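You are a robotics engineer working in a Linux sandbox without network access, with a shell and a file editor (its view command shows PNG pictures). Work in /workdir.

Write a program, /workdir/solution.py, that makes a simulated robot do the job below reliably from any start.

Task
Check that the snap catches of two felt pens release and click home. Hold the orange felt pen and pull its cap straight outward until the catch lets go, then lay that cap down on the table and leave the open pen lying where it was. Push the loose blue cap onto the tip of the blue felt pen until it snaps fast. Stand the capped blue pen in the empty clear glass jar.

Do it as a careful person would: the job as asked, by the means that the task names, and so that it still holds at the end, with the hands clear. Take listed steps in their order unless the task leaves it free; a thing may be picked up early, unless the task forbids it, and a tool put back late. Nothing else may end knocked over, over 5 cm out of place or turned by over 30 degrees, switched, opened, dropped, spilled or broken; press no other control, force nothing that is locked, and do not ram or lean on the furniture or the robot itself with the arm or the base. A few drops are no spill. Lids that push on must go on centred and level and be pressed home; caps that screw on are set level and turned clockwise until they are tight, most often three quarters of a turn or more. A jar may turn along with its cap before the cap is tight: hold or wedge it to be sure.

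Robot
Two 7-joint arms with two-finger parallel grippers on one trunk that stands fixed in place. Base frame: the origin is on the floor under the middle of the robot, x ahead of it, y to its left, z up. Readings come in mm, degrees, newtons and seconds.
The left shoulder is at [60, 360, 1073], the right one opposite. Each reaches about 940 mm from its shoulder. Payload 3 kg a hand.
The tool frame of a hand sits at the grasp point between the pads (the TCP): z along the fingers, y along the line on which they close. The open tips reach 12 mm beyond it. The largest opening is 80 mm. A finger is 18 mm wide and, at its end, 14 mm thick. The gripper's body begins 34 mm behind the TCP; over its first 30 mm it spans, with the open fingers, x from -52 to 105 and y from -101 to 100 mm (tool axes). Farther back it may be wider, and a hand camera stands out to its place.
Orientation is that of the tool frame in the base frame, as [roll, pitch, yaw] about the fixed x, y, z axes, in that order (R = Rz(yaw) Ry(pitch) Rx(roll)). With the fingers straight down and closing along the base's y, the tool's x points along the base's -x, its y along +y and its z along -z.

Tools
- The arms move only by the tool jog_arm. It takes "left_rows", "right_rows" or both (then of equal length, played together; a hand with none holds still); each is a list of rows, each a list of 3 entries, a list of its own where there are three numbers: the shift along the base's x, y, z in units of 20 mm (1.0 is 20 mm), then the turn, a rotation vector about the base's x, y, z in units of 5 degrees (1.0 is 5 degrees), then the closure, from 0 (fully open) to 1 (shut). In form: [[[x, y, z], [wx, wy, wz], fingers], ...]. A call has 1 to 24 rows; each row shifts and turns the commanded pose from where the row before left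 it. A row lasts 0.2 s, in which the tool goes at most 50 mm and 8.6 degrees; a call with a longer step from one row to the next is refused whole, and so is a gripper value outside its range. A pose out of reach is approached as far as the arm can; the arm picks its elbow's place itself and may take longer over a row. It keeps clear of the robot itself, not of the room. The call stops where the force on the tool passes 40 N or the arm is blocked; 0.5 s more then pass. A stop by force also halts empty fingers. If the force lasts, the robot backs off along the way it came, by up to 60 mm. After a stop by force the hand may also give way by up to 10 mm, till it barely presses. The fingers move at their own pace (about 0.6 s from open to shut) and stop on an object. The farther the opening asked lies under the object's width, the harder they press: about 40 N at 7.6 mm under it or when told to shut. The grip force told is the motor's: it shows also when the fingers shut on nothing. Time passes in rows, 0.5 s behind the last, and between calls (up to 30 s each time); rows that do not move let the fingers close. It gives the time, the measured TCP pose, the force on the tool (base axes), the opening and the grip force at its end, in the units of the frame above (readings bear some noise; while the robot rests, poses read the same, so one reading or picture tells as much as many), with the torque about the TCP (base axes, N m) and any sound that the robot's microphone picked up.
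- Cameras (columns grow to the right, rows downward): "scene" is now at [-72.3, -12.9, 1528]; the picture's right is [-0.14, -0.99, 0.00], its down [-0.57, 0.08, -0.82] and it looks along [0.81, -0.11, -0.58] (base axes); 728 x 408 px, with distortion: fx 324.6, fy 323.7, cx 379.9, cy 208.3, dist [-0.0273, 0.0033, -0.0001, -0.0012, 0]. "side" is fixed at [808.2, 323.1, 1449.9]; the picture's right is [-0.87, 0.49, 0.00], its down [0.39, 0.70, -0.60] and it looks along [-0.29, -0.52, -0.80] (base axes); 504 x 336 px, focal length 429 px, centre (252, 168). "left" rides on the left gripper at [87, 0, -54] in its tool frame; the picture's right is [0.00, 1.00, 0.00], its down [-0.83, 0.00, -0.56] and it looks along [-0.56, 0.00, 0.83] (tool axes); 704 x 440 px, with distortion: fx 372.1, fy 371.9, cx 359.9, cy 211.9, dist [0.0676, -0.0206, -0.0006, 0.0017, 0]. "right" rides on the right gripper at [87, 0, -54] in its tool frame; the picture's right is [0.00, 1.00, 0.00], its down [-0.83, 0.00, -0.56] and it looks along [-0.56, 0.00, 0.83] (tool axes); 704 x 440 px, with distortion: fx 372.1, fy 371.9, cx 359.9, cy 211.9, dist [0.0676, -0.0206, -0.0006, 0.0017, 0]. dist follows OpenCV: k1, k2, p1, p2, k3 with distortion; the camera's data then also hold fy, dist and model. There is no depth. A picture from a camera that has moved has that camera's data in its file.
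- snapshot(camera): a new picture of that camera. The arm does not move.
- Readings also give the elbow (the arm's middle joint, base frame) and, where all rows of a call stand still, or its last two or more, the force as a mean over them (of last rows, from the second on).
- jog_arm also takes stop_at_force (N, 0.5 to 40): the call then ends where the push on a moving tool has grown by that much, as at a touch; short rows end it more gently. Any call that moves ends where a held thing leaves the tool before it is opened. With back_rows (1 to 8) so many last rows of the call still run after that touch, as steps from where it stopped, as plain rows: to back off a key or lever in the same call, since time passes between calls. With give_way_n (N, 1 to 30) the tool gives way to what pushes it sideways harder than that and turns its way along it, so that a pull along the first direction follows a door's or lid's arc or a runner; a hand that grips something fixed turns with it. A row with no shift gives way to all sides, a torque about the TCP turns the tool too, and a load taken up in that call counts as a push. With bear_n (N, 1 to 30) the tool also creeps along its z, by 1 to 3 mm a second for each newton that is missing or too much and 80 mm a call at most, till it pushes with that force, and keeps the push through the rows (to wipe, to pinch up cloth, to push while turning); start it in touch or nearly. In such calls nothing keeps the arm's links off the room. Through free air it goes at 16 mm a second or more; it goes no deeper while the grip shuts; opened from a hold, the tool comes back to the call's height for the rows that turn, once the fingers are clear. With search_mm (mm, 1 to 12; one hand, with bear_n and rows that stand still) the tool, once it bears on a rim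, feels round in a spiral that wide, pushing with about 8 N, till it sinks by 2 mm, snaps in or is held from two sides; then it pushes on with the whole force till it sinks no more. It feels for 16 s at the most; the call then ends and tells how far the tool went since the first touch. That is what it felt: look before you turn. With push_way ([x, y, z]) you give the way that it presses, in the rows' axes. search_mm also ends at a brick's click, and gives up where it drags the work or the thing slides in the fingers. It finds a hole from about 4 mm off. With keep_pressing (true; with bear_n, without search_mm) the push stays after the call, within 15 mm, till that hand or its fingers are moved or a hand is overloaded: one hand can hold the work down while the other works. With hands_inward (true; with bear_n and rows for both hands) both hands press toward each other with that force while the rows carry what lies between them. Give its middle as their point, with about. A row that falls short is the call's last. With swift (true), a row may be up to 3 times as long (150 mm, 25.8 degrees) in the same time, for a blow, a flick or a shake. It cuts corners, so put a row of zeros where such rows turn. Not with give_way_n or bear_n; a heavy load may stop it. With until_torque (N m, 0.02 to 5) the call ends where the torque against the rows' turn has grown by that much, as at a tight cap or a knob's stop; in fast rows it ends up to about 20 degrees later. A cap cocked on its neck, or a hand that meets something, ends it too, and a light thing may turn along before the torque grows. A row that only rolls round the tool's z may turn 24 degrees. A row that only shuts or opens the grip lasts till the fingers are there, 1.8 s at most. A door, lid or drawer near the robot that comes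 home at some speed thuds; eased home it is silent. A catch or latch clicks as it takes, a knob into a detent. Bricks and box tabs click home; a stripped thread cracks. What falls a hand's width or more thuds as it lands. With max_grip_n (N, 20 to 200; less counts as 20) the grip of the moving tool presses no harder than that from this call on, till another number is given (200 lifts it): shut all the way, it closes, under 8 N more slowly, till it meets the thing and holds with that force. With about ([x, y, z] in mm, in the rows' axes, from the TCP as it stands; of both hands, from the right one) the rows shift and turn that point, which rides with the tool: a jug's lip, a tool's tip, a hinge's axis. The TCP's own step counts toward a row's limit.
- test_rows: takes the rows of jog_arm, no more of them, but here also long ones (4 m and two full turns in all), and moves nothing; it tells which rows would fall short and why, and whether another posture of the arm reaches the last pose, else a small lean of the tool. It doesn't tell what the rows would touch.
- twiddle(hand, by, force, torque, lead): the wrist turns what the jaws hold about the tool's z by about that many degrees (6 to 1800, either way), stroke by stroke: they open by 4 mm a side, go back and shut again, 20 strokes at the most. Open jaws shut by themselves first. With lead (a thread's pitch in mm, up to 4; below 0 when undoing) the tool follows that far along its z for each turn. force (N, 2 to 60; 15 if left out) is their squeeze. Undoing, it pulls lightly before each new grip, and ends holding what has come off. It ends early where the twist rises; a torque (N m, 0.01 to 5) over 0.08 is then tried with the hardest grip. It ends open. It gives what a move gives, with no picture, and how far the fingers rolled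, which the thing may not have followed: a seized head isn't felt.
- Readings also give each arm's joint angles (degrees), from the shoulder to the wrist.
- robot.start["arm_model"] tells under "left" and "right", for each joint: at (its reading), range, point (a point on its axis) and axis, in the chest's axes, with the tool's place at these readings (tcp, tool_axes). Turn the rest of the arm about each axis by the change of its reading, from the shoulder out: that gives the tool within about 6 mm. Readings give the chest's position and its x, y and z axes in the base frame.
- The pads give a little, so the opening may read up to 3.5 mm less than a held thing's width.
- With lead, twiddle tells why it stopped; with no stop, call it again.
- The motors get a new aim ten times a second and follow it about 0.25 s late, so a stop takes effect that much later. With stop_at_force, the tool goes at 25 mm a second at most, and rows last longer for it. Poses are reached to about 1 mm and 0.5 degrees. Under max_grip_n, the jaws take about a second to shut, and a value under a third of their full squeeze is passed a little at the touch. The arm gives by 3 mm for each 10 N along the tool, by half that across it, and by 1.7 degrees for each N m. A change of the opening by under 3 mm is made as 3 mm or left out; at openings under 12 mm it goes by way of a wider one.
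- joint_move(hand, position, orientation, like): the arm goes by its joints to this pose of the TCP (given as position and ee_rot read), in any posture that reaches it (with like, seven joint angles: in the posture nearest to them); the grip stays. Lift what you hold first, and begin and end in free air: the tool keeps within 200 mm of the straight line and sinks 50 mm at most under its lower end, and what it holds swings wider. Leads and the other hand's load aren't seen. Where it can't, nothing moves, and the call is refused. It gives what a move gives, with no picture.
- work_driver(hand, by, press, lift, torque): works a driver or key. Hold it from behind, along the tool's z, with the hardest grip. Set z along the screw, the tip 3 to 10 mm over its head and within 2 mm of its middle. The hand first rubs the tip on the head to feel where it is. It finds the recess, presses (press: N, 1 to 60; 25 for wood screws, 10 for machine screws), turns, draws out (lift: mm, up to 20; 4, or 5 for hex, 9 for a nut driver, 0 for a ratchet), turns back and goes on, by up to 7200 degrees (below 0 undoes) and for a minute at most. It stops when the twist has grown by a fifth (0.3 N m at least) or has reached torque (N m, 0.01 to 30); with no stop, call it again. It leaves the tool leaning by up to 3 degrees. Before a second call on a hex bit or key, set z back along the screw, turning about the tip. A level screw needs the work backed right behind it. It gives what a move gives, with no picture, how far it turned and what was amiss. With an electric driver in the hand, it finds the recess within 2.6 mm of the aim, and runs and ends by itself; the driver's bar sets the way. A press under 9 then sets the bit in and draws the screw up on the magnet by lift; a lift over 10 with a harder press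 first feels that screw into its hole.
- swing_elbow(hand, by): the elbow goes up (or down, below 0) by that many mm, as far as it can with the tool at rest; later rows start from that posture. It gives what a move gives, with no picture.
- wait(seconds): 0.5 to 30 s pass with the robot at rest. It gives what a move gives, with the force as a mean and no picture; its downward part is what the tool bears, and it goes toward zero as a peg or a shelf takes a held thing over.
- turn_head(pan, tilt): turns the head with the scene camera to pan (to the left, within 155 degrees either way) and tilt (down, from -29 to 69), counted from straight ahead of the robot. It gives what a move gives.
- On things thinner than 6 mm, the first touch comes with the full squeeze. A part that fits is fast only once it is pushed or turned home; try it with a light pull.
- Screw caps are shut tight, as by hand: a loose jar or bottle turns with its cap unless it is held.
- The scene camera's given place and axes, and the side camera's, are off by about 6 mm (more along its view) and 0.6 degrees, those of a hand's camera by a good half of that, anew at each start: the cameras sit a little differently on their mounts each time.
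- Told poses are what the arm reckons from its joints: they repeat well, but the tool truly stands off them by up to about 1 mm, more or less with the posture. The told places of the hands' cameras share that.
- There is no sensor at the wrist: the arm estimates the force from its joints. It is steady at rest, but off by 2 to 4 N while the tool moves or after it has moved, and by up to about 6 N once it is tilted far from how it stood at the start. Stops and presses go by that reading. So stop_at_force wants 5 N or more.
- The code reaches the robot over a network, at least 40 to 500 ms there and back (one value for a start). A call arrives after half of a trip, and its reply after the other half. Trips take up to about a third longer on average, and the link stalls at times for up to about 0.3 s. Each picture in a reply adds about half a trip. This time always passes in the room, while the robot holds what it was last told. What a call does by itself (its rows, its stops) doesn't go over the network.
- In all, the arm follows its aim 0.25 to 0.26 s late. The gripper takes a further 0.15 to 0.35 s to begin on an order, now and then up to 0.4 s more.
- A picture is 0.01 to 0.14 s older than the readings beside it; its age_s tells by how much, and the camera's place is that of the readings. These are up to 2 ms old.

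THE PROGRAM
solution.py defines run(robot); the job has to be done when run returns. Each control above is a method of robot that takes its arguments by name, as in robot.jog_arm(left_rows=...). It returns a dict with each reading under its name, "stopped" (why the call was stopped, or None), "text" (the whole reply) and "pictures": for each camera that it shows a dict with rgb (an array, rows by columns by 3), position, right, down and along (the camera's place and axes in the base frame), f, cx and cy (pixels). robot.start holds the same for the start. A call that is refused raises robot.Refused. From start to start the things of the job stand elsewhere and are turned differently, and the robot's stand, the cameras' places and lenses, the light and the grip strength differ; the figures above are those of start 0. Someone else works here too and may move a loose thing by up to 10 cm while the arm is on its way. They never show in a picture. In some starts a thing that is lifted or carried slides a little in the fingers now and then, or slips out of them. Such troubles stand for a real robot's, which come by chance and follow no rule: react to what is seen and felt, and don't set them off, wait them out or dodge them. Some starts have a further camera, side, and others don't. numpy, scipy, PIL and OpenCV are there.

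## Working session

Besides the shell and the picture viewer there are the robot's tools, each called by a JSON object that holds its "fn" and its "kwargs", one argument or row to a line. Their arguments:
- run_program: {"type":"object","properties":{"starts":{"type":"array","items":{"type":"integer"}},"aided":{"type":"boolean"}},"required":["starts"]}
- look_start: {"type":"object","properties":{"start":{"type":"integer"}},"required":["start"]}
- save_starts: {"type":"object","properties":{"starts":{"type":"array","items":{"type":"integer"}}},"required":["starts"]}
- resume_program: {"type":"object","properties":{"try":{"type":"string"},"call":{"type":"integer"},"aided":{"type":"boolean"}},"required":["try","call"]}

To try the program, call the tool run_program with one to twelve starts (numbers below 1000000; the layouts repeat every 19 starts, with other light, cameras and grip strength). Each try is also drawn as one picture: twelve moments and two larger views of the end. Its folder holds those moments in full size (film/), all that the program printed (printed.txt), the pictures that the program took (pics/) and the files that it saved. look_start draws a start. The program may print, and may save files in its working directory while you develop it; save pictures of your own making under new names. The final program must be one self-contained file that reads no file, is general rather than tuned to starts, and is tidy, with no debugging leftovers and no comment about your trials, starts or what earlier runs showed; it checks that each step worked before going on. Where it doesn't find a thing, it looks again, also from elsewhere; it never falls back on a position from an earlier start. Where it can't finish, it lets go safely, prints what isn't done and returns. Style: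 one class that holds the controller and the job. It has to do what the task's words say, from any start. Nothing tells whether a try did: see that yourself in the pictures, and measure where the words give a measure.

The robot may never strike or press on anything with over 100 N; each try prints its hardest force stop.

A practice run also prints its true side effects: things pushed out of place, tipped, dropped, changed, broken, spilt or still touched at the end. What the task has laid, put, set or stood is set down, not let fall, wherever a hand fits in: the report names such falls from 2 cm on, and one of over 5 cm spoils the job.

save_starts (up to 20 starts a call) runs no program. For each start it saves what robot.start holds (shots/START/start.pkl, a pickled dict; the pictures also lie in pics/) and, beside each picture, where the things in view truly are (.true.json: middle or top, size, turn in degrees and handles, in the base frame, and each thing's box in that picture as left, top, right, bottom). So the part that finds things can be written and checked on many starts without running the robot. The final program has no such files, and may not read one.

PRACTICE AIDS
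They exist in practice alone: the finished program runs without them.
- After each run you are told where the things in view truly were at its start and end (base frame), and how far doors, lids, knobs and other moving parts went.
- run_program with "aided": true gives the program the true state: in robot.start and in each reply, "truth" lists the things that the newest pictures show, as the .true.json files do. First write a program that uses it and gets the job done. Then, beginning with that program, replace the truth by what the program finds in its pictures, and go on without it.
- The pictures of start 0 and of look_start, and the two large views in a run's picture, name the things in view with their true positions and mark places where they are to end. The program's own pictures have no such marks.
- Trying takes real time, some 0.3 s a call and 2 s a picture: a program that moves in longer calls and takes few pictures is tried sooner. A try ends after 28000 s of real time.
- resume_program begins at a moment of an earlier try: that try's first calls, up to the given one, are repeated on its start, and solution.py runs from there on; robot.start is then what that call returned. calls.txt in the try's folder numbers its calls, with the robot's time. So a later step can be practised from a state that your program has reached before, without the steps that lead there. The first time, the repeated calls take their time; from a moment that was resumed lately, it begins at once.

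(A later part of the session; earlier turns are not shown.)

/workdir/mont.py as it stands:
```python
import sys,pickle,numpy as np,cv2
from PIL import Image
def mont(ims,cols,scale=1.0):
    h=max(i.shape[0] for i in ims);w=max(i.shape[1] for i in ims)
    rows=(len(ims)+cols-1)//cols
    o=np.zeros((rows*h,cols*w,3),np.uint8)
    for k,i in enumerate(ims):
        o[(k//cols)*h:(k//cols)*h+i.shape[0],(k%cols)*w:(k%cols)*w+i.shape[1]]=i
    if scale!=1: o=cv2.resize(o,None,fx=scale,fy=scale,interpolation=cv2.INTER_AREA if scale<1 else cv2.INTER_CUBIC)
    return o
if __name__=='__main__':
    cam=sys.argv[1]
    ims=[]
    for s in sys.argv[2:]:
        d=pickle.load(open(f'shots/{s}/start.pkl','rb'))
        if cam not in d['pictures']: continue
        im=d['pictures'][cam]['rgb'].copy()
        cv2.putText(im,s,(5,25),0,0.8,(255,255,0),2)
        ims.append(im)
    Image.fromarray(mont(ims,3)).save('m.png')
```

View /workdir/m.png

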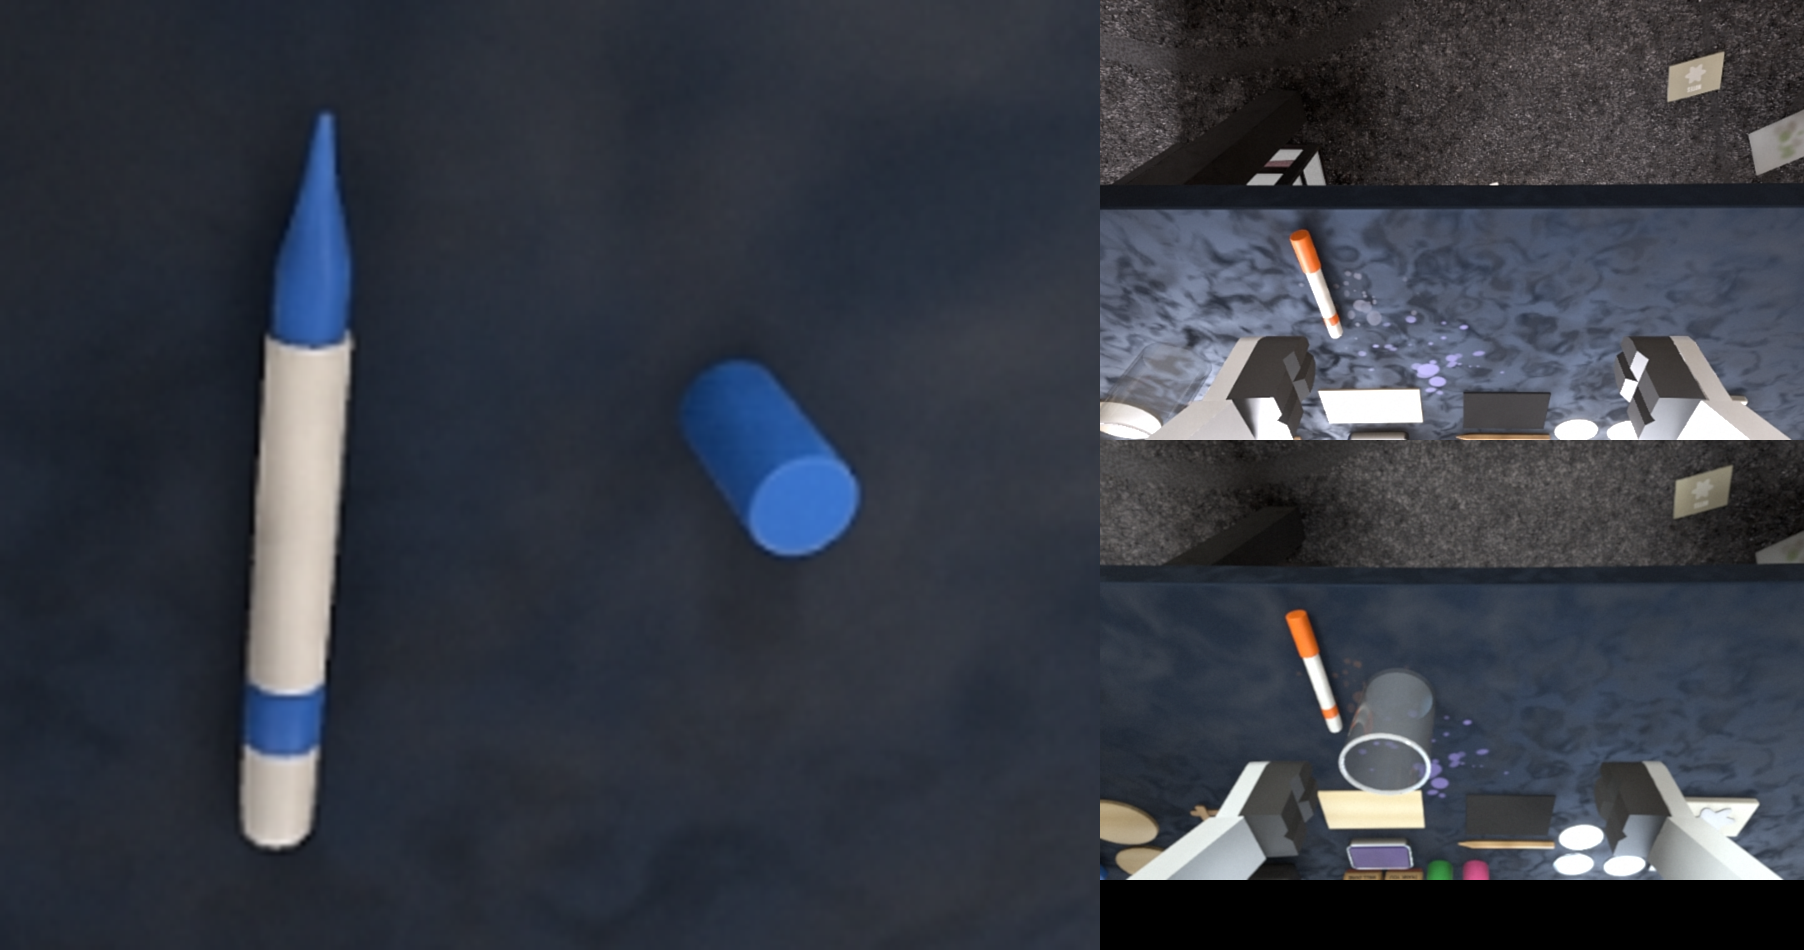

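```bash
cd /workdir; cat > base.py <<'E'
import numpy as np, pickle, cv2
from scipy.spatial.transform import Rotation as Rot
def rot(rpy): return Rot.from_euler('xyz',rpy,degrees=True).as_matrix()
def rv(v): return Rot.from_rotvec(np.asarray(v,float),degrees=True).as_matrix()
DOWN=np.diag([-1.,1,-1])
class B:
    def __init__(s,robot):
        s.r=robot; s.last=robot.start; s.n=0
        s.grip={'left':0.,'right':0.}
    def pose(s,h): return np.array(s.last[h+'_position']),rot(s.last[h+'_ee_rot'])
    def rows(s,goals,step=45,turn=8):
        n=1;d={}
        for h,(p,R) in goals.items():
            p0,R0=s.pose(h)
            dp=np.array(p,float)-p0; w=Rot.from_matrix(R@R0.T).as_rotvec(degrees=True)
            d[h]=(dp,w); n=max(n,int(np.ceil(max(np.linalg.norm(dp)/step,np.linalg.norm(w)/turn))))
        return n,{h+'_rows':[[(dp/n/20).tolist(),(w/n/5).tolist(),s.grip[h]]]*n for h,(dp,w) in d.items()}
    def move(s,goals,step=45,turn=8,**kw):
        n,rows=s.rows(goals,step,turn)
        for i in range(0,n,24):
            s.last=s.r.jog_arm(**{k:v[i:i+24] for k,v in rows.items()},**kw)
            if s.last['stopped']: print('STOP',s.last['stopped']); break
        for h,(p,R) in goals.items():
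            p1,R1=s.pose(h)
            print(h,'at',p1,'err',np.round(p1-p,1),round(Rot.from_matrix(R@R1.T).magnitude()*57.3,1),'F',s.last[h+'_contact_force'],'q',s.last[h+'_joint angles'],'t',s.last['clock'])
        return s.last
    def set_grip(s,h,g,**kw):
        s.grip[h]=g
        s.last=s.r.jog_arm(**{h+'_rows':[[[0,0,0],[0,0,0],g]]},**kw)
        print(h,'opening',s.last[h+'_opening'],s.last[h+'_gripper_force'])
    def snap(s,cam,name=None):
        o=s.r.snapshot(camera=cam)
        s.n+=1
        d={k:v for k,v in s.last.items() if k!='pictures'}; d['pic']=o['pictures'][cam]; d['truth']=o.get('truth')
        pickle.dump(d,open(name or f'snap{s.n:03d}_{cam}.pkl','wb'))
        return o
E
cat > exp.py <<'E'
def run(robot):
    b=B(robot)
    print([a for a in dir(robot) if not a.startswith('_')])
    o=b.move({'left':([520,150,1000],DOWN),'right':([520,-250,1000],DOWN)})
    print(o['text']); print(o.keys(), o['pictures'].keys())
    # right hand turned so that its camera looks along +y horizontally
    n,rows=b.rows({'left':([1200,150,1000],DOWN)})
    t=robot.test_rows(**rows); print(t)
    n,rows=b.rows({'left':([520,-200,1000],DOWN)})
    t=robot.test_rows(**rows); print(t)
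    o=b.snap('left'); print(o['text'],o.keys(),o.get('truth'))
    Rr=rv([90,0,0])@DOWN
    b.move({'right':([520,-120,1020],Rr)})
    b.move({'right':([520,-120,1020],rv([0,0,0])@Rr)})
    b.snap('right'); b.snap('left'); b.snap('side')
    b.move({'left':([520,150,1000],rv([0,0,-90])@DOWN)})
    b.snap('right')
    b.move({'left':([520,150,1000],rv([0,0,80])@DOWN)})
    b.snap('right')
    Rl=rv([-90,0,0])@DOWN
    b.move({'left':([520,150,1020],DOWN)})
    b.move({'left':([520,100,1020],Rl)})
    b.snap('right')
    b.move({'left':([520,-20,1020],Rl)})
    b.snap('right')
    b.move({'left':([520,-60,1020],rv([0,90,0])@Rl)})
    b.snap('right');b.snap('left')
    b.set_grip('left',0.8)
    b.snap('right');b.snap('left')
    b.set_grip('left',1)
    b.snap('right');b.snap('left')
E
cat base.py exp.py > solution.py
```

```text
(no output)
```

{"fn": "run_program", "kwargs": {
  "starts": [0],
  "aided": true
}}

```text
start 0: the program ran to its end; ended at 35 s after 27 calls; force stops 0; side effects: none; picture: runs/002_start0/film.png
truly, at the start (base frame, mm): felt pen middle [666.0, 96.0, 727.0], turned -90.0 degrees; felt pen middle [666.0, -200.0, 727.0], turned -90.0 degrees; water jar top [740.0, -109.0, 724.0], turned -16.0 degrees; felt pen lid middle [615.0, 94.0, 728.0], turned -90.0 degrees; felt pen lid middle [650.0, -130.0, 739.0], turned -90.0 degrees; water jar middle [740.0, -109.0, 762.0], turned -16.0 degrees; blank plywood gift tag middle [880.0, 118.0, 721.0], turned -90.0 degrees
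truly, at the end (base frame, mm): felt pen middle [666.0, 96.0, 727.0], turned -90.0 degrees; felt pen middle [666.0, -200.0, 727.0], turned -90.0 degrees; water jar top [740.0, -109.0, 724.0], turned -16.0 degrees; felt pen lid middle [650.0, -130.0, 739.0], turned -90.0 degrees; felt pen lid middle [615.0, 94.0, 728.0], turned -90.0 degrees; water jar middle [740.0, -109.0, 762.0], turned -16.0 degrees
ilt': 90, 'foot_top_z': [720.0, 734.0]}, {'name': 'water jar', 'top': [740.0, -109.0, 724.0], 'size': [49.0, 49.0], 'yaw': -16.0}, {'name': 'felt pen lid', 'centre': [615.0, 94.0, 728.0], 'size': [16.0, 16.0, 39.0], 'yaw': -90.0, 'tilt': 89, 'foot_top_z': [718.0, 738.0]}, {'name': 'felt pen lid', 'centre': [650.0, -130.0, 739.0], 'size': [16.0, 16.0, 39.0], 'yaw': -90.0, 'tilt': 0, 'foot_top_z': [720.0, 759.0]}, {'name': 'water jar', 'centre': [740.0, -109.0, 762.0], 'size': [72.0, 72.0, 85.0], 'yaw': -16.0, 'tilt': 0, 'foot_top_z': [720.0, 805.0]}], 'pictures': {}}
taken dict_keys(['stopped', 'text', 'taken', 'truth', 'pictures']) [{'name': 'felt pen', 'centre': [666.0, 96.0, 727.0], 'size': [14.0, 14.0, 128.0], 'yaw': -90.0, 'tilt': 89, 'foot_top_z': [719.0, 736.0]}, {'name': 'felt pen', 'centre': [666.0, -200.0, 727.0], 'size': [14.0, 14.0, 128.0], 'yaw': -90.0, 'tilt': 90, 'foot_top_z': [720.0, 734.0]}, {'name': 'water jar', 'top': [740.0, -109.0, 724.0], 'size': [49.0, 49.0], 'yaw': -16.0}, {'name': 'felt pen lid', 'centre': [615.0, 94.0, 728.0], 'size': [16.0, 16.0, 39.0], 'yaw': -90.0, 'tilt': 89, 'foot_top_z': [718.0, 738.0]}, {'name': 'felt pen lid', 'centre': [650.0, -130.0, 739.0], 'size': [16.0, 16.0, 39.0], 'yaw': -90.0, 'tilt': 0, 'foot_top_z': [720.0, 759.0]}, {'name': 'water jar', 'centre': [740.0, -109.0, 762.0], 'size': [72.0, 72.0, 85.0], 'yaw': -16.0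, 'tilt': 0, 'foot_top_z': [720.0, 805.0]}]
right at [ 520.2 -120.4 1020.3] err [ 0.2 -0.4  0.3] 0.2 F [0.0, -3.6, -0.1] q [11.3, 9.7, -7.0, 137.1, 94.2, 88.4, -56.7] t 5.2
right at [ 519.4 -119.9 1019.3] err [-0.6  0.1 -0.7] 0.2 F [0.5, -3.5, -0.5] q [11.3, 10.0, -6.9, 137.2, 94.5, 88.8, -57.2] t 6.3
left at [ 519.9  149.8 1000.4] err [-0.1 -0.2  0.4] 0.4 F [0.5, 1.6, -0.7] q [21.0, -2.0, 3.5, 132.1, 0.2, 50.0, -65.9] t 10.8
left at [ 519.9  149.9 1000.1] err [-0.1 -0.1  0.1] 0.9 F [0.0, 1.1, -0.7] q [17.1, -2.1, 7.5, 132.2, 0.0, 49.9, 105.5] t 16.4
left at [ 519.8  150.2 1019.2] err [-0.2  0.2 -0.8] 0.7 F [0.6, 1.7, 0.9] q [18.5, -3.6, 6.0, 130.9, 0.1, 52.9, 23.9] t 20.0
left at [ 520.5  100.5 1021.2] err [0.5 0.5 1.2] 0.5 F [3.1, 5.2, -2.1] q [13.7, 10.1, -6.6, 136.8, 97.0, 87.3, -56.8] t 23.3
left at [ 520.   -20.  1019.6] err [ 0.   0.  -0.4] 0.3 F [1.9, 5.7, 1.6] q [24.7, 14.2, -2.0, 130.4, 108.9, 77.3, -56.4] t 25.3
left at [ 520.   -60.3 1019.7] err [ 0.  -0.3 -0.3] 0.1 F [2.1, 4.5, 0.9] q [23.0, 16.5, 4.6, 126.9, 111.9, 73.1, 32.8] t 29.0
left opening 16.3 0.0
left opening 0.0 29.2
```

```bash
cd /workdir; ls runs/002_start0 runs/002_start0/*/; head -c 3500 runs/002_start0/printed.txt; cat runs/002_start0/calls.txt
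```

```text
runs/002_start0:
calls.txt
film
film.png
pics
printed.txt
snap001_left.pkl
snap002_right.pkl
snap003_left.pkl
snap004_side.pkl
snap005_right.pkl
snap006_right.pkl
snap007_right.pkl
snap008_right.pkl
snap009_right.pkl
snap010_left.pkl
snap011_right.pkl
snap012_left.pkl
snap013_right.pkl
snap014_left.pkl
solution.py

runs/002_start0/film/:
00_0s.png
01_5s.png
02_5s.png
03_11s.png
04_16s.png
05_16s.png
06_23s.png
07_23s.png
08_29s.png
09_34s.png
10_34s.png
11_35s.png

runs/002_start0/pics/:
000_left.json
000_left.png
000_right.json
000_right.png
000_scene.json
000_scene.png
000_side.json
000_side.png
004_left.json
004_left.png
008_right.json
008_right.png
009_left.json
009_left.png
010_side.json
010_side.png
013_right.json
013_right.png
016_right.json
016_right.png
020_right.json
020_right.png
022_right.json
022_right.png
025_right.json
025_right.png
026_left.json
026_left.png
028_right.json
028_right.png
029_left.json
029_left.png
032_right.json
032_right.png
033_left.json
033_left.png
['Refused', 'start']
left at [ 520.   150.5 1000.2] err [0.  0.5 0.2] 0.1 F [0.6, -0.4, -2.5] q [20.0, -2.2, 4.5, 132.4, 0.2, 49.7, 24.3] t 0.9
right at [ 520.3 -249.9 1000.4] err [0.3 0.1 0.4] 0.1 F [1.8, 1.2, -0.7] q [9.6, -7.4, 3.8, 138.4, 0.8, 49.0, 12.8] t 0.9
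clock: 0.9
left_position: [520.0, 150.5, 1000.2]
left_ee_rot: [-179.9, 0.1, -180.0]
left_contact_force: [0.6, -0.4, -2.5]
left_ft_torque: [0.16, 0.07, -0.06]
left_opening: 79.9
left_gripper_force: 0.1
left_joint angles: [20.0, -2.2, 4.5, 132.4, 0.2, 49.7, 24.3]
left_elbow: [123.0, 330.1, 1392.0]
right_position: [520.3, -249.9, 1000.4]
right_ee_rot: [179.9, 0.0, 180.0]
right_contact_force: [1.8, 1.2, -0.7]
right_ft_torque: [-0.09, 0.39, 0.06]
right_opening: 79.9
right_gripper_force: 0.0
right_joint angles: [9.6, -7.4, 3.8, 138.4, 0.8, 49.0, 12.8]
right_elbow: [99.0, -348.2, 1397.1]
left joints allow a turn about the tool's z of: [230.0, -90.0]
right joints allow a turn about the tool's z of: [100.0, -220.0]
chest position: [0.0, 0.0, 1072.9]
chest axes: [[1.0, 0.0, -0.0001], [0.0, 1.0, -0.0001], [0.0001, 0.0001, 1.0]]
head pan, tilt: [-8.1, 35.3]
dict_keys(['stopped', 'text', 'clock', 'left_position', 'left_ee_rot', 'left_contact_force', 'left_ft_torque', 'left_opening', 'left_gripper_force', 'left_joint angles', 'left_elbow', 'right_position', 'right_ee_rot', 'right_contact_force', 'right_ft_torque', 'right_opening', 'right_gripper_force', 'right_joint angles', 'right_elbow', "left joints allow a turn about the tool's z of", "right joints allow a turn about the tool's z of", 'chest position', 'chest axes', 'head pan, tilt', 'truth', 'pictures']) dict_keys([])
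{'stopped': None, 'text': 'left hand would fall short: row 8, 9, 10, 11, 12, 13, 14, 15, 16 (row 8: the arm is stretched; short by 33.0 mm and 0.0 degrees; no clear posture reaches the last pose from here)', 'left hand would fall short': 'row 8, 9, 10, 11, 12, 13, 14, 15, 16 (row 8: the arm is stretched; short by 33.0 mm and 0.0 degrees; no clear posture reaches the last pose from here)', 'truth': [{'name': 'felt pen', 'centre': [666.0, 96.0, 727.0], 'size': [14.0, 14.0, 128.0], 'yaw': -90.0, 'tilt': 89, 'foot_top_z': [719.0, 736.0]}, {'name': 'felt pen', 'centre': [666.0, -200.0, 727.0], 'size': [14.0, 14.0, 128.0], 'yaw': -90.0, 'tilt': 90, 'foot_top_z': [720.0, 734.0]}, {'name': 'water jar', 'top': [740.0, -109.0, 724.0], 'size': [49.0, 49.0], 'yaw': -16.0}, {'name': 'felt pen lid', 'centre': [615.0, 94.0, 728.0], 'size': [16.0, 16.0, 39.0], 'yaw': -90.0, 'tilt': 89, 'foot_top_z': [718.0, 738.0]}, {'name': 'felt pen lid', 'centre': [650.0, -130.0, 739.0], 'size': [16.0, 16.0, 39.0], 'yaw': -90.0, 'tilt': 0, 'foot_top_z': [720.0, 759.0]}, {'name': 'water jar', 'centre': [740.0, -109.0, 762.0], 'size': [72.0, 72.0, 85.0], 'yaw': -16.0, 'tilt': 0, 'foot_top_z': [720.0, 805.0]}], 'pictures': {}}
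{'stopped': None, 'text': 'left hand would fall short: row 7, 8 (row 7: the arm would meet the other arm; short by 22.0 mm and 0.0 degrees; no clear posture reaches the last pose from here; it does with the tool turned by [-30.0, 0.0, 0.0] degrees about the base axes)', 'left hand would fall short': 'row 7, 8 (row 7: the arm would meet the other arm; short by 22.0 mm and 0.0 degrees; no clear posture reaches the last pose from here; it does with the tool turned by [-30.0, 0.0, 0.0] degrees about the base axes)', 'truth': [{'name': 'felt pen', 'centre': [666.0, 96.0, 727.0], 'size': [14.0, 14.0, 128.0], 'yaw': -90.0, 'tilt': 89, 'f1 0.9 s jog_arm
2 1.2 s test_rows
3 1.6 s test_rows
4 1.9 s snapshot
5 5.2 s jog_arm
6 6.3 s jog_arm
7 6.6 s snapshot
8 7.0 s snapshot
9 7.5 s snapshot
10 10.8 s jog_arm
11 11.1 s snapshot
12 16.4 s jog_arm
13 16.8 s snapshot
14 20.0 s jog_arm
15 23.3 s jog_arm
16 23.7 s snapshot
17 25.3 s jog_arm
18 25.6 s snapshot
19 29.0 s jog_arm
20 29.3 s snapshot
21 29.8 s snapshot
22 32.1 s jog_arm
23 32.4 s snapshot
24 32.9 s snapshot
25 34.5 s jog_arm
26 34.7 s snapshot
27 35.2 s snapshot
```

View /workdir/runs/002_start0/film.png

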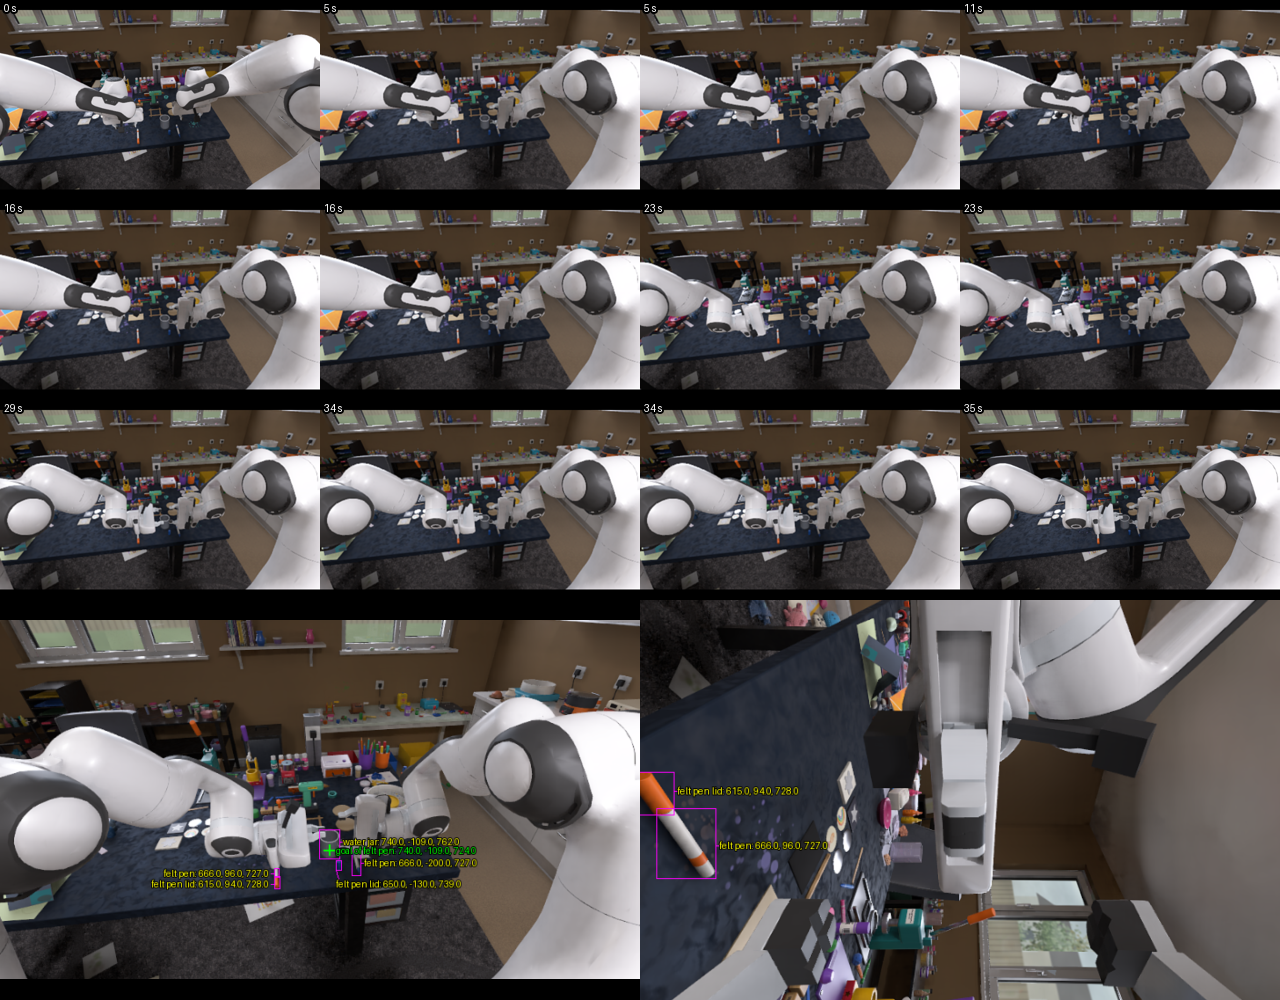

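```bash
cd /workdir; cat > show.py <<'E'
import sys,numpy as np,cv2,os
from PIL import Image
from mont import mont
# usage: show.py cols scale files...
ims=[]
for f in sys.argv[3:]:
    im=np.array(Image.open(f).convert('RGB')); cv2.putText(im,os.path.basename(f)[:-4],(5,20),0,0.6,(255,255,0),2); ims.append(im)
Image.fromarray(mont(ims,int(sys.argv[1]),float(sys.argv[2]))).save('m.png')
E
cd runs/002_start0/pics; cd /workdir; P=runs/002_start0/pics; python3 show.py 3 0.9 $P/{008_right,013_right,016_right,020_right,022_right,025_right,026_left,029_left,033_left}.png
```

```text
(no output)
```

View /workdir/m.png

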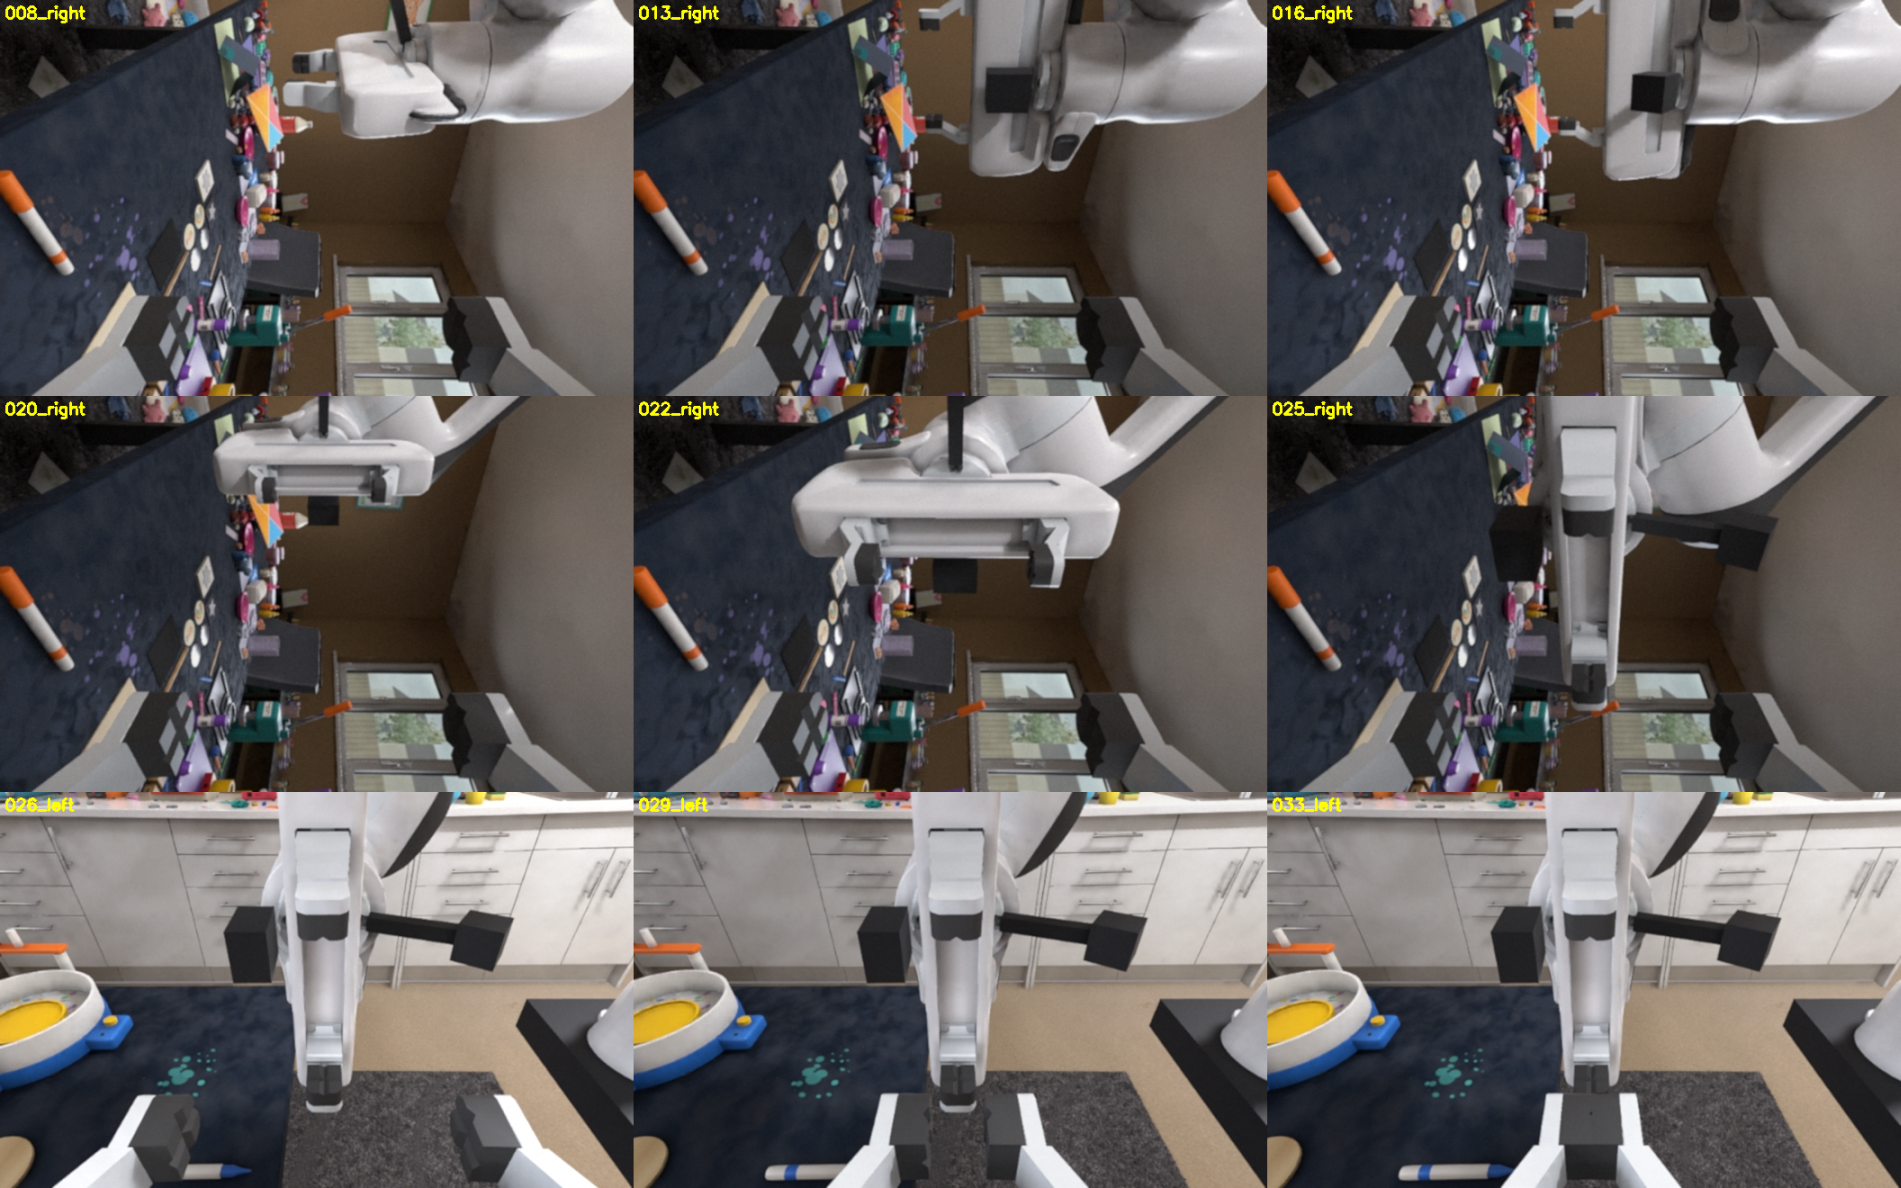

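```bash
cd /workdir; cat > ov.py <<'E'
import pickle,numpy as np,cv2,itertools
from PIL import Image
from base import *
from mont import mont
def proj(c,P):
    P=np.atleast_2d(P)-c['position']; z=P@c['along']; x=P@c['right']/z; y=P@c['down']/z
    k1,k2,p1,p2,k3=c.get('dist',np.zeros(5)); r=x*x+y*y; g=1+k1*r+k2*r*r+k3*r**3
    return np.c_[c['cx']+c['f']*(x*g+2*p1*x*y+p2*(r+2*x*x)),c['cy']+c.get('fy',c['f'])*(y*g+p1*(r+2*y*y)+2*p2*x*y)]
boxes=[((-17,17),(-101,101),(-50,-34)),((-26,26),(-101,101),(-98,-50)),((-52,-22),(-15,15),(-75,-40)),((74,105),(-13,13),(-84,-50)),((-9,9),(40,54),(-10,12)),((-9,9),(-54,-40),(-10,12)),((-10,10),(43,66),(-34,-10)),((-10,10),(-66,-43),(-34,-10))]
ims=[]
for f,h in [('snap002_right','left'),('snap005_right','left'),('snap008_right','left'),('snap010_left','right')]:
    d=pickle.load(open(f'runs/002_start0/{f}.pkl','rb')); c=d['pic']
    S=2.5
    im=cv2.resize(c['rgb'],None,fx=S,fy=S,interpolation=cv2.INTER_CUBIC)
    p=np.array(d[h+'_position']);R=rot(d[h+'_ee_rot'])
    for b in boxes:
        C=np.array(list(itertools.product(*b)),float)
        u=(proj(c,C@R.T+p)+0.5)*S-0.5
        for i in range(8):
            for j in (1,2,4):
                if not i&j: cv2.line(im,tuple(u[i].astype(int)),tuple(u[i|j].astype(int)),(255,0,0),1,cv2.LINE_AA)
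    ims.append(im[:800,450:1500])
Image.fromarray(mont(ims,2)).save('m.png')
E
python3 ov.py; python3 -c "
from PIL import Image
o=Image.new('RGB',(1800,700))
o.paste(Image.open('runs/002_start0/pics/025_right.png').crop((100,310,250,440)).resize((750,650),Image.BICUBIC),(0,0))
o.paste(Image.open('runs/002_start0/pics/026_left.png').crop((310,280,410,370)).resize((700,630),Image.BICUBIC),(800,0))
o.save('m1.png')"
```

```text
(no output)
```

View /workdir/m.png

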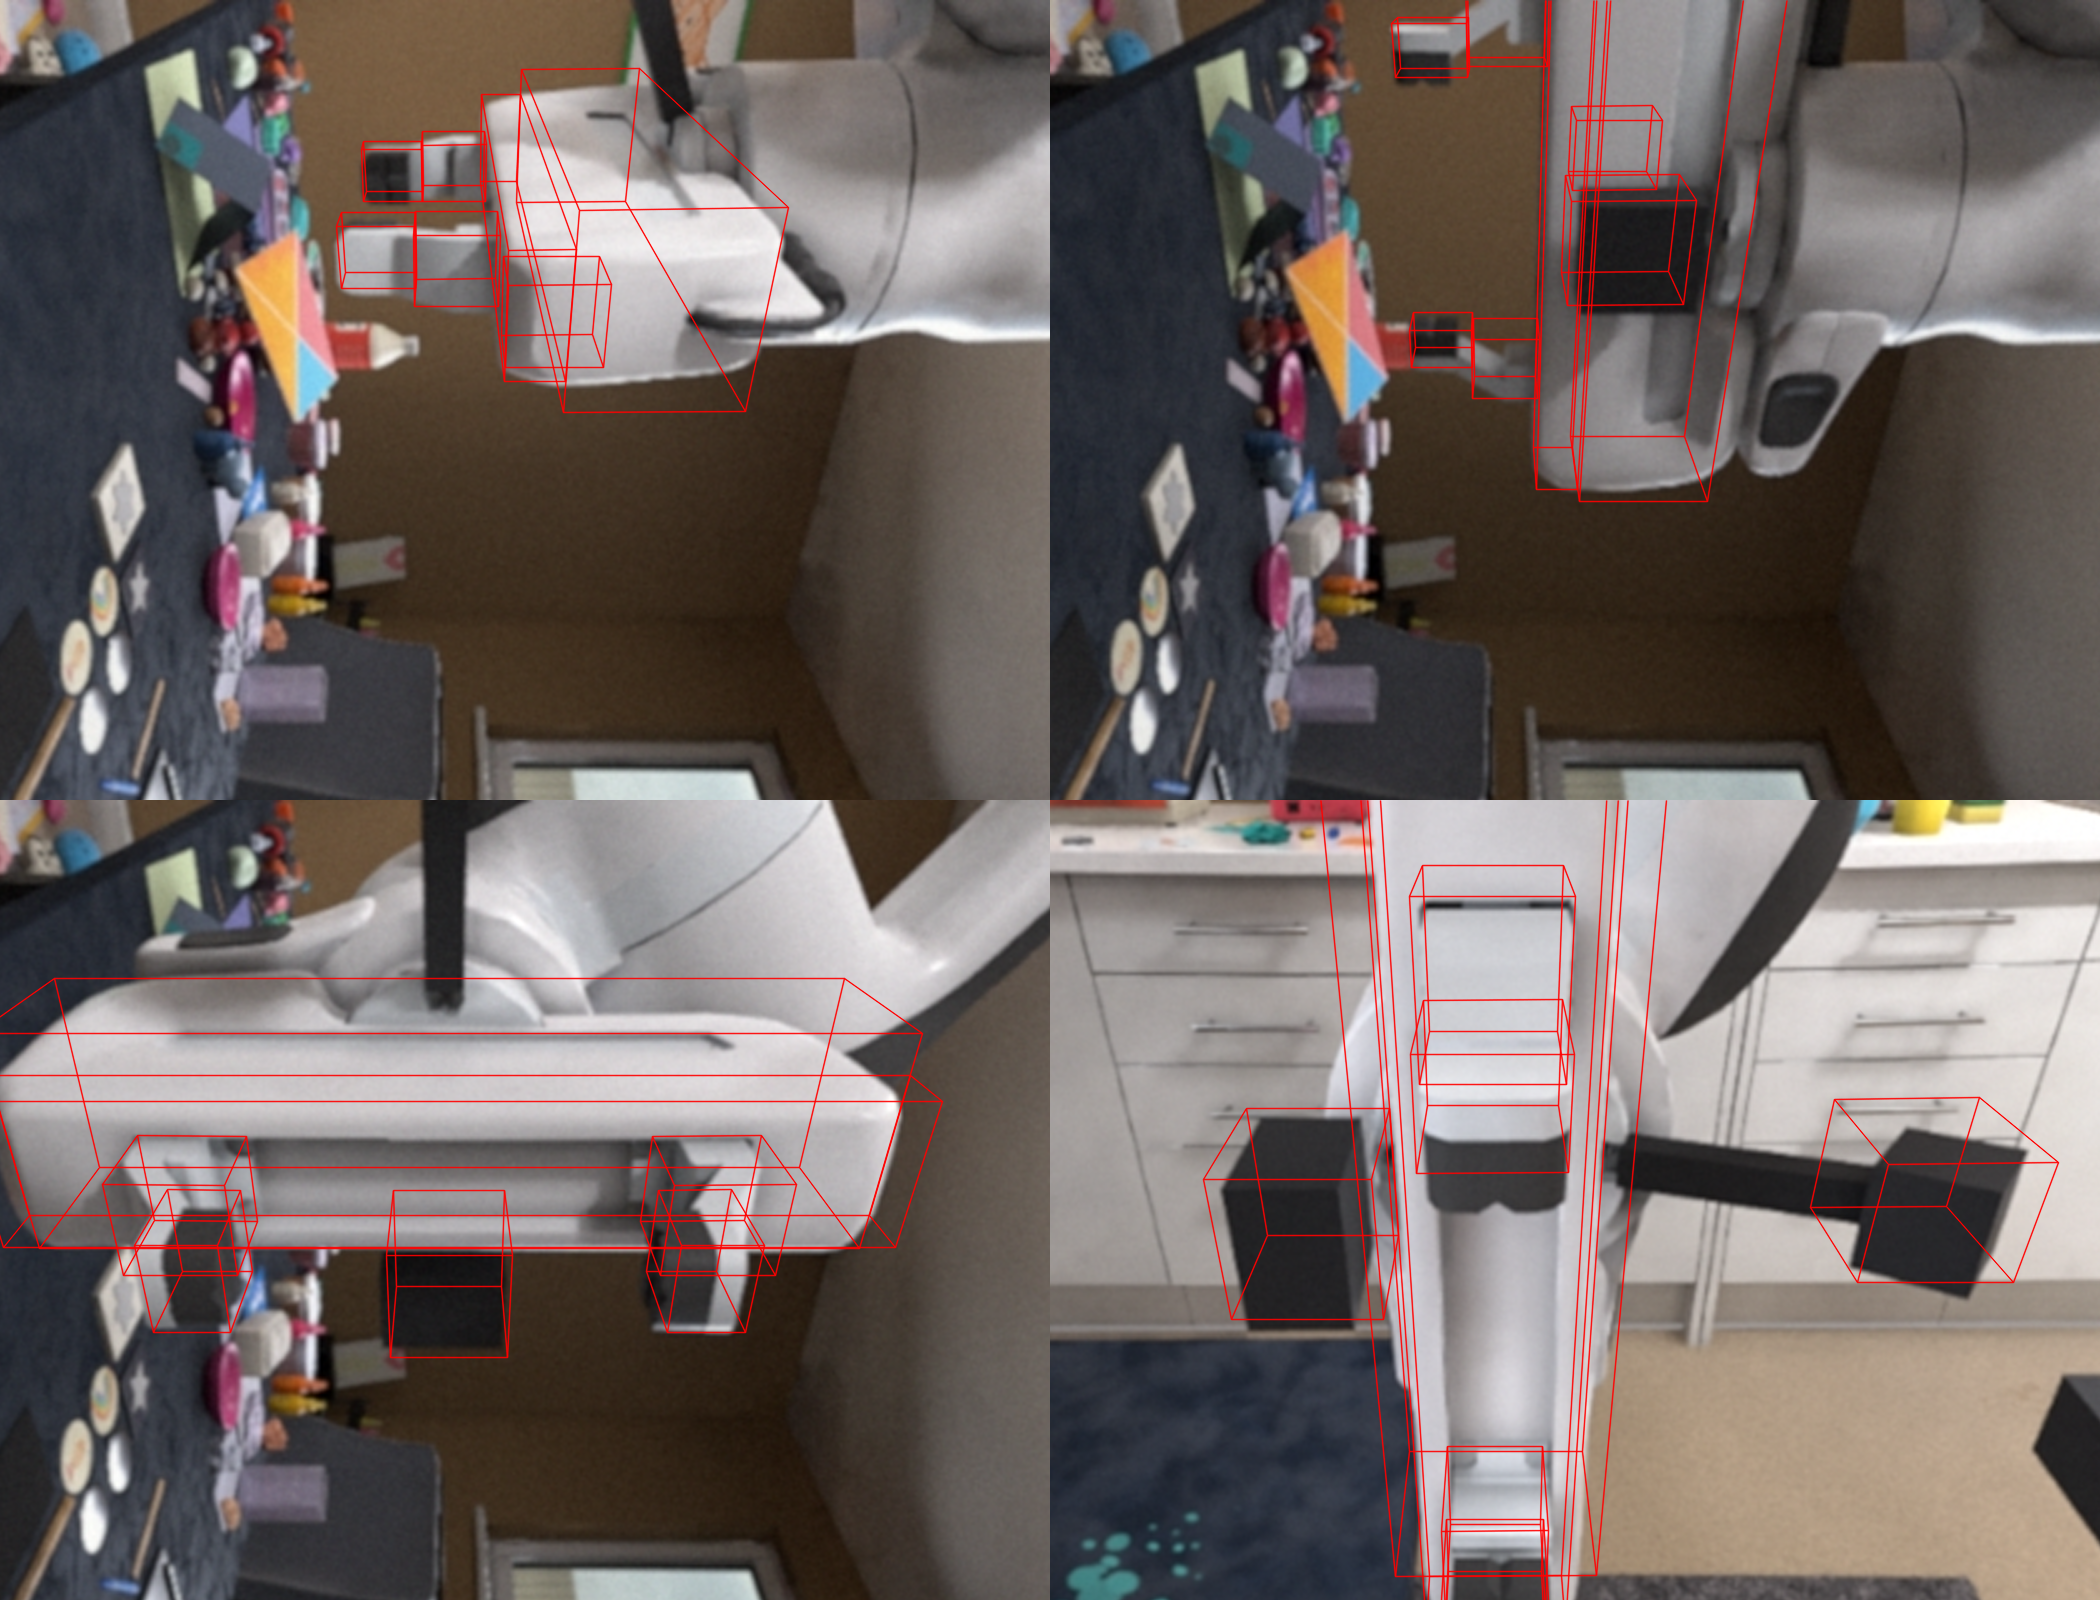

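View /workdir/m1.png

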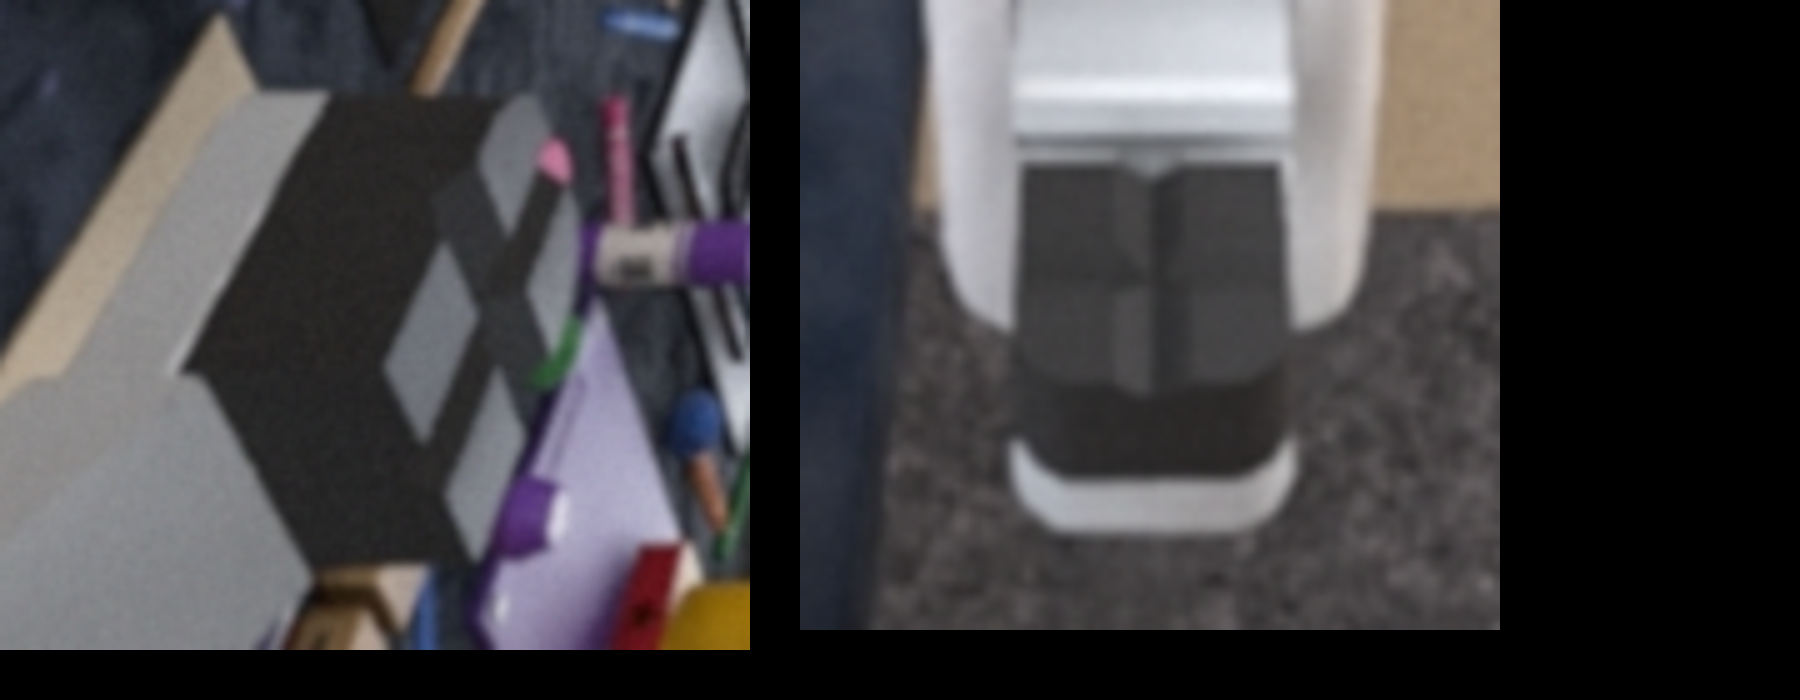

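```bash
cd /workdir; cat >> base.py <<'E'
    def tell(s,tag=''):
        o=s.last
        extra={k:v for k,v in o.items() if k not in ('text','truth','pictures','clock','chest position','chest axes','head pan, tilt') and not k.startswith(('left_','right_','left j','right j')) and v is not None}
        print(tag,'t',o['clock'],'L',o['left_position'],o['left_contact_force'],o['left_opening'],'R',o['right_position'],o['right_contact_force'],o['right_opening'],extra)
    def truth(s):
        for t in s.last.get('truth',[]):
            if 'felt' in t['name']: print('    T',t['name'],t['centre'],t['yaw'],t['tilt'])
    def shift(s,h,d,n,**kw):
        s.last=s.r.jog_arm(**{h+'_rows':[[(np.array(d,float)/n/20).tolist(),[0,0,0],s.grip[h]]]*n},**kw)
E
cat > exp.py <<'E'
def run(robot):
    b=B(robot)
    b.grip['left']=0.5;b.grip['right']=0.5
    b.move({'left':([685,147,800],DOWN),'right':([600,-250,950],DOWN)})
    b.snap('left')
    b.move({'left':([685,147,734],DOWN)},step=20)
    b.snap('left')
    b.set_grip('left',1); b.tell(); b.truth()
    b.snap('left')
    b.move({'left':([685,147,880],DOWN)},step=20); b.tell(); b.truth()
    b.snap('left')
    RL=rv([-45,0,0])@DOWN; RR=rv([45,0,0])@DOWN
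    b.move({'left':([685,20,880],RL)}); b.tell(); b.truth()
    axis=np.array([685,20,880])+RL[:,2]*7
    g=axis+np.array([-70,0,0])-RR[:,2]*3
    b.move({'right':(g-RR[:,2]*60,RR)})
    b.snap('left');b.snap('right')
    n,rows=b.rows({'right':(g,RR)}); print(robot.test_rows(**rows)['text'])
    b.move({'right':(g,RR)},step=15)
    b.snap('left');b.snap('right')
    b.set_grip('right',1); b.tell(); b.truth()
    for i in range(10):
        b.shift('right',[-2,0,0],2); b.tell('pull'); b.truth()
    b.shift('right',[-25,0,0],5); b.tell('pull'); b.truth()
    b.snap('left');b.snap('right')
    b.shift('right',[30,0,0],10); b.tell('push'); b.truth()
    for i in range(12):
        b.shift('right',[2,0,0],2); b.tell('push'); b.truth()
    b.snap('left');b.snap('right')
    print(b.last['text'])
E
cat base.py exp.py > solution.py
```

```text
(no output)
```

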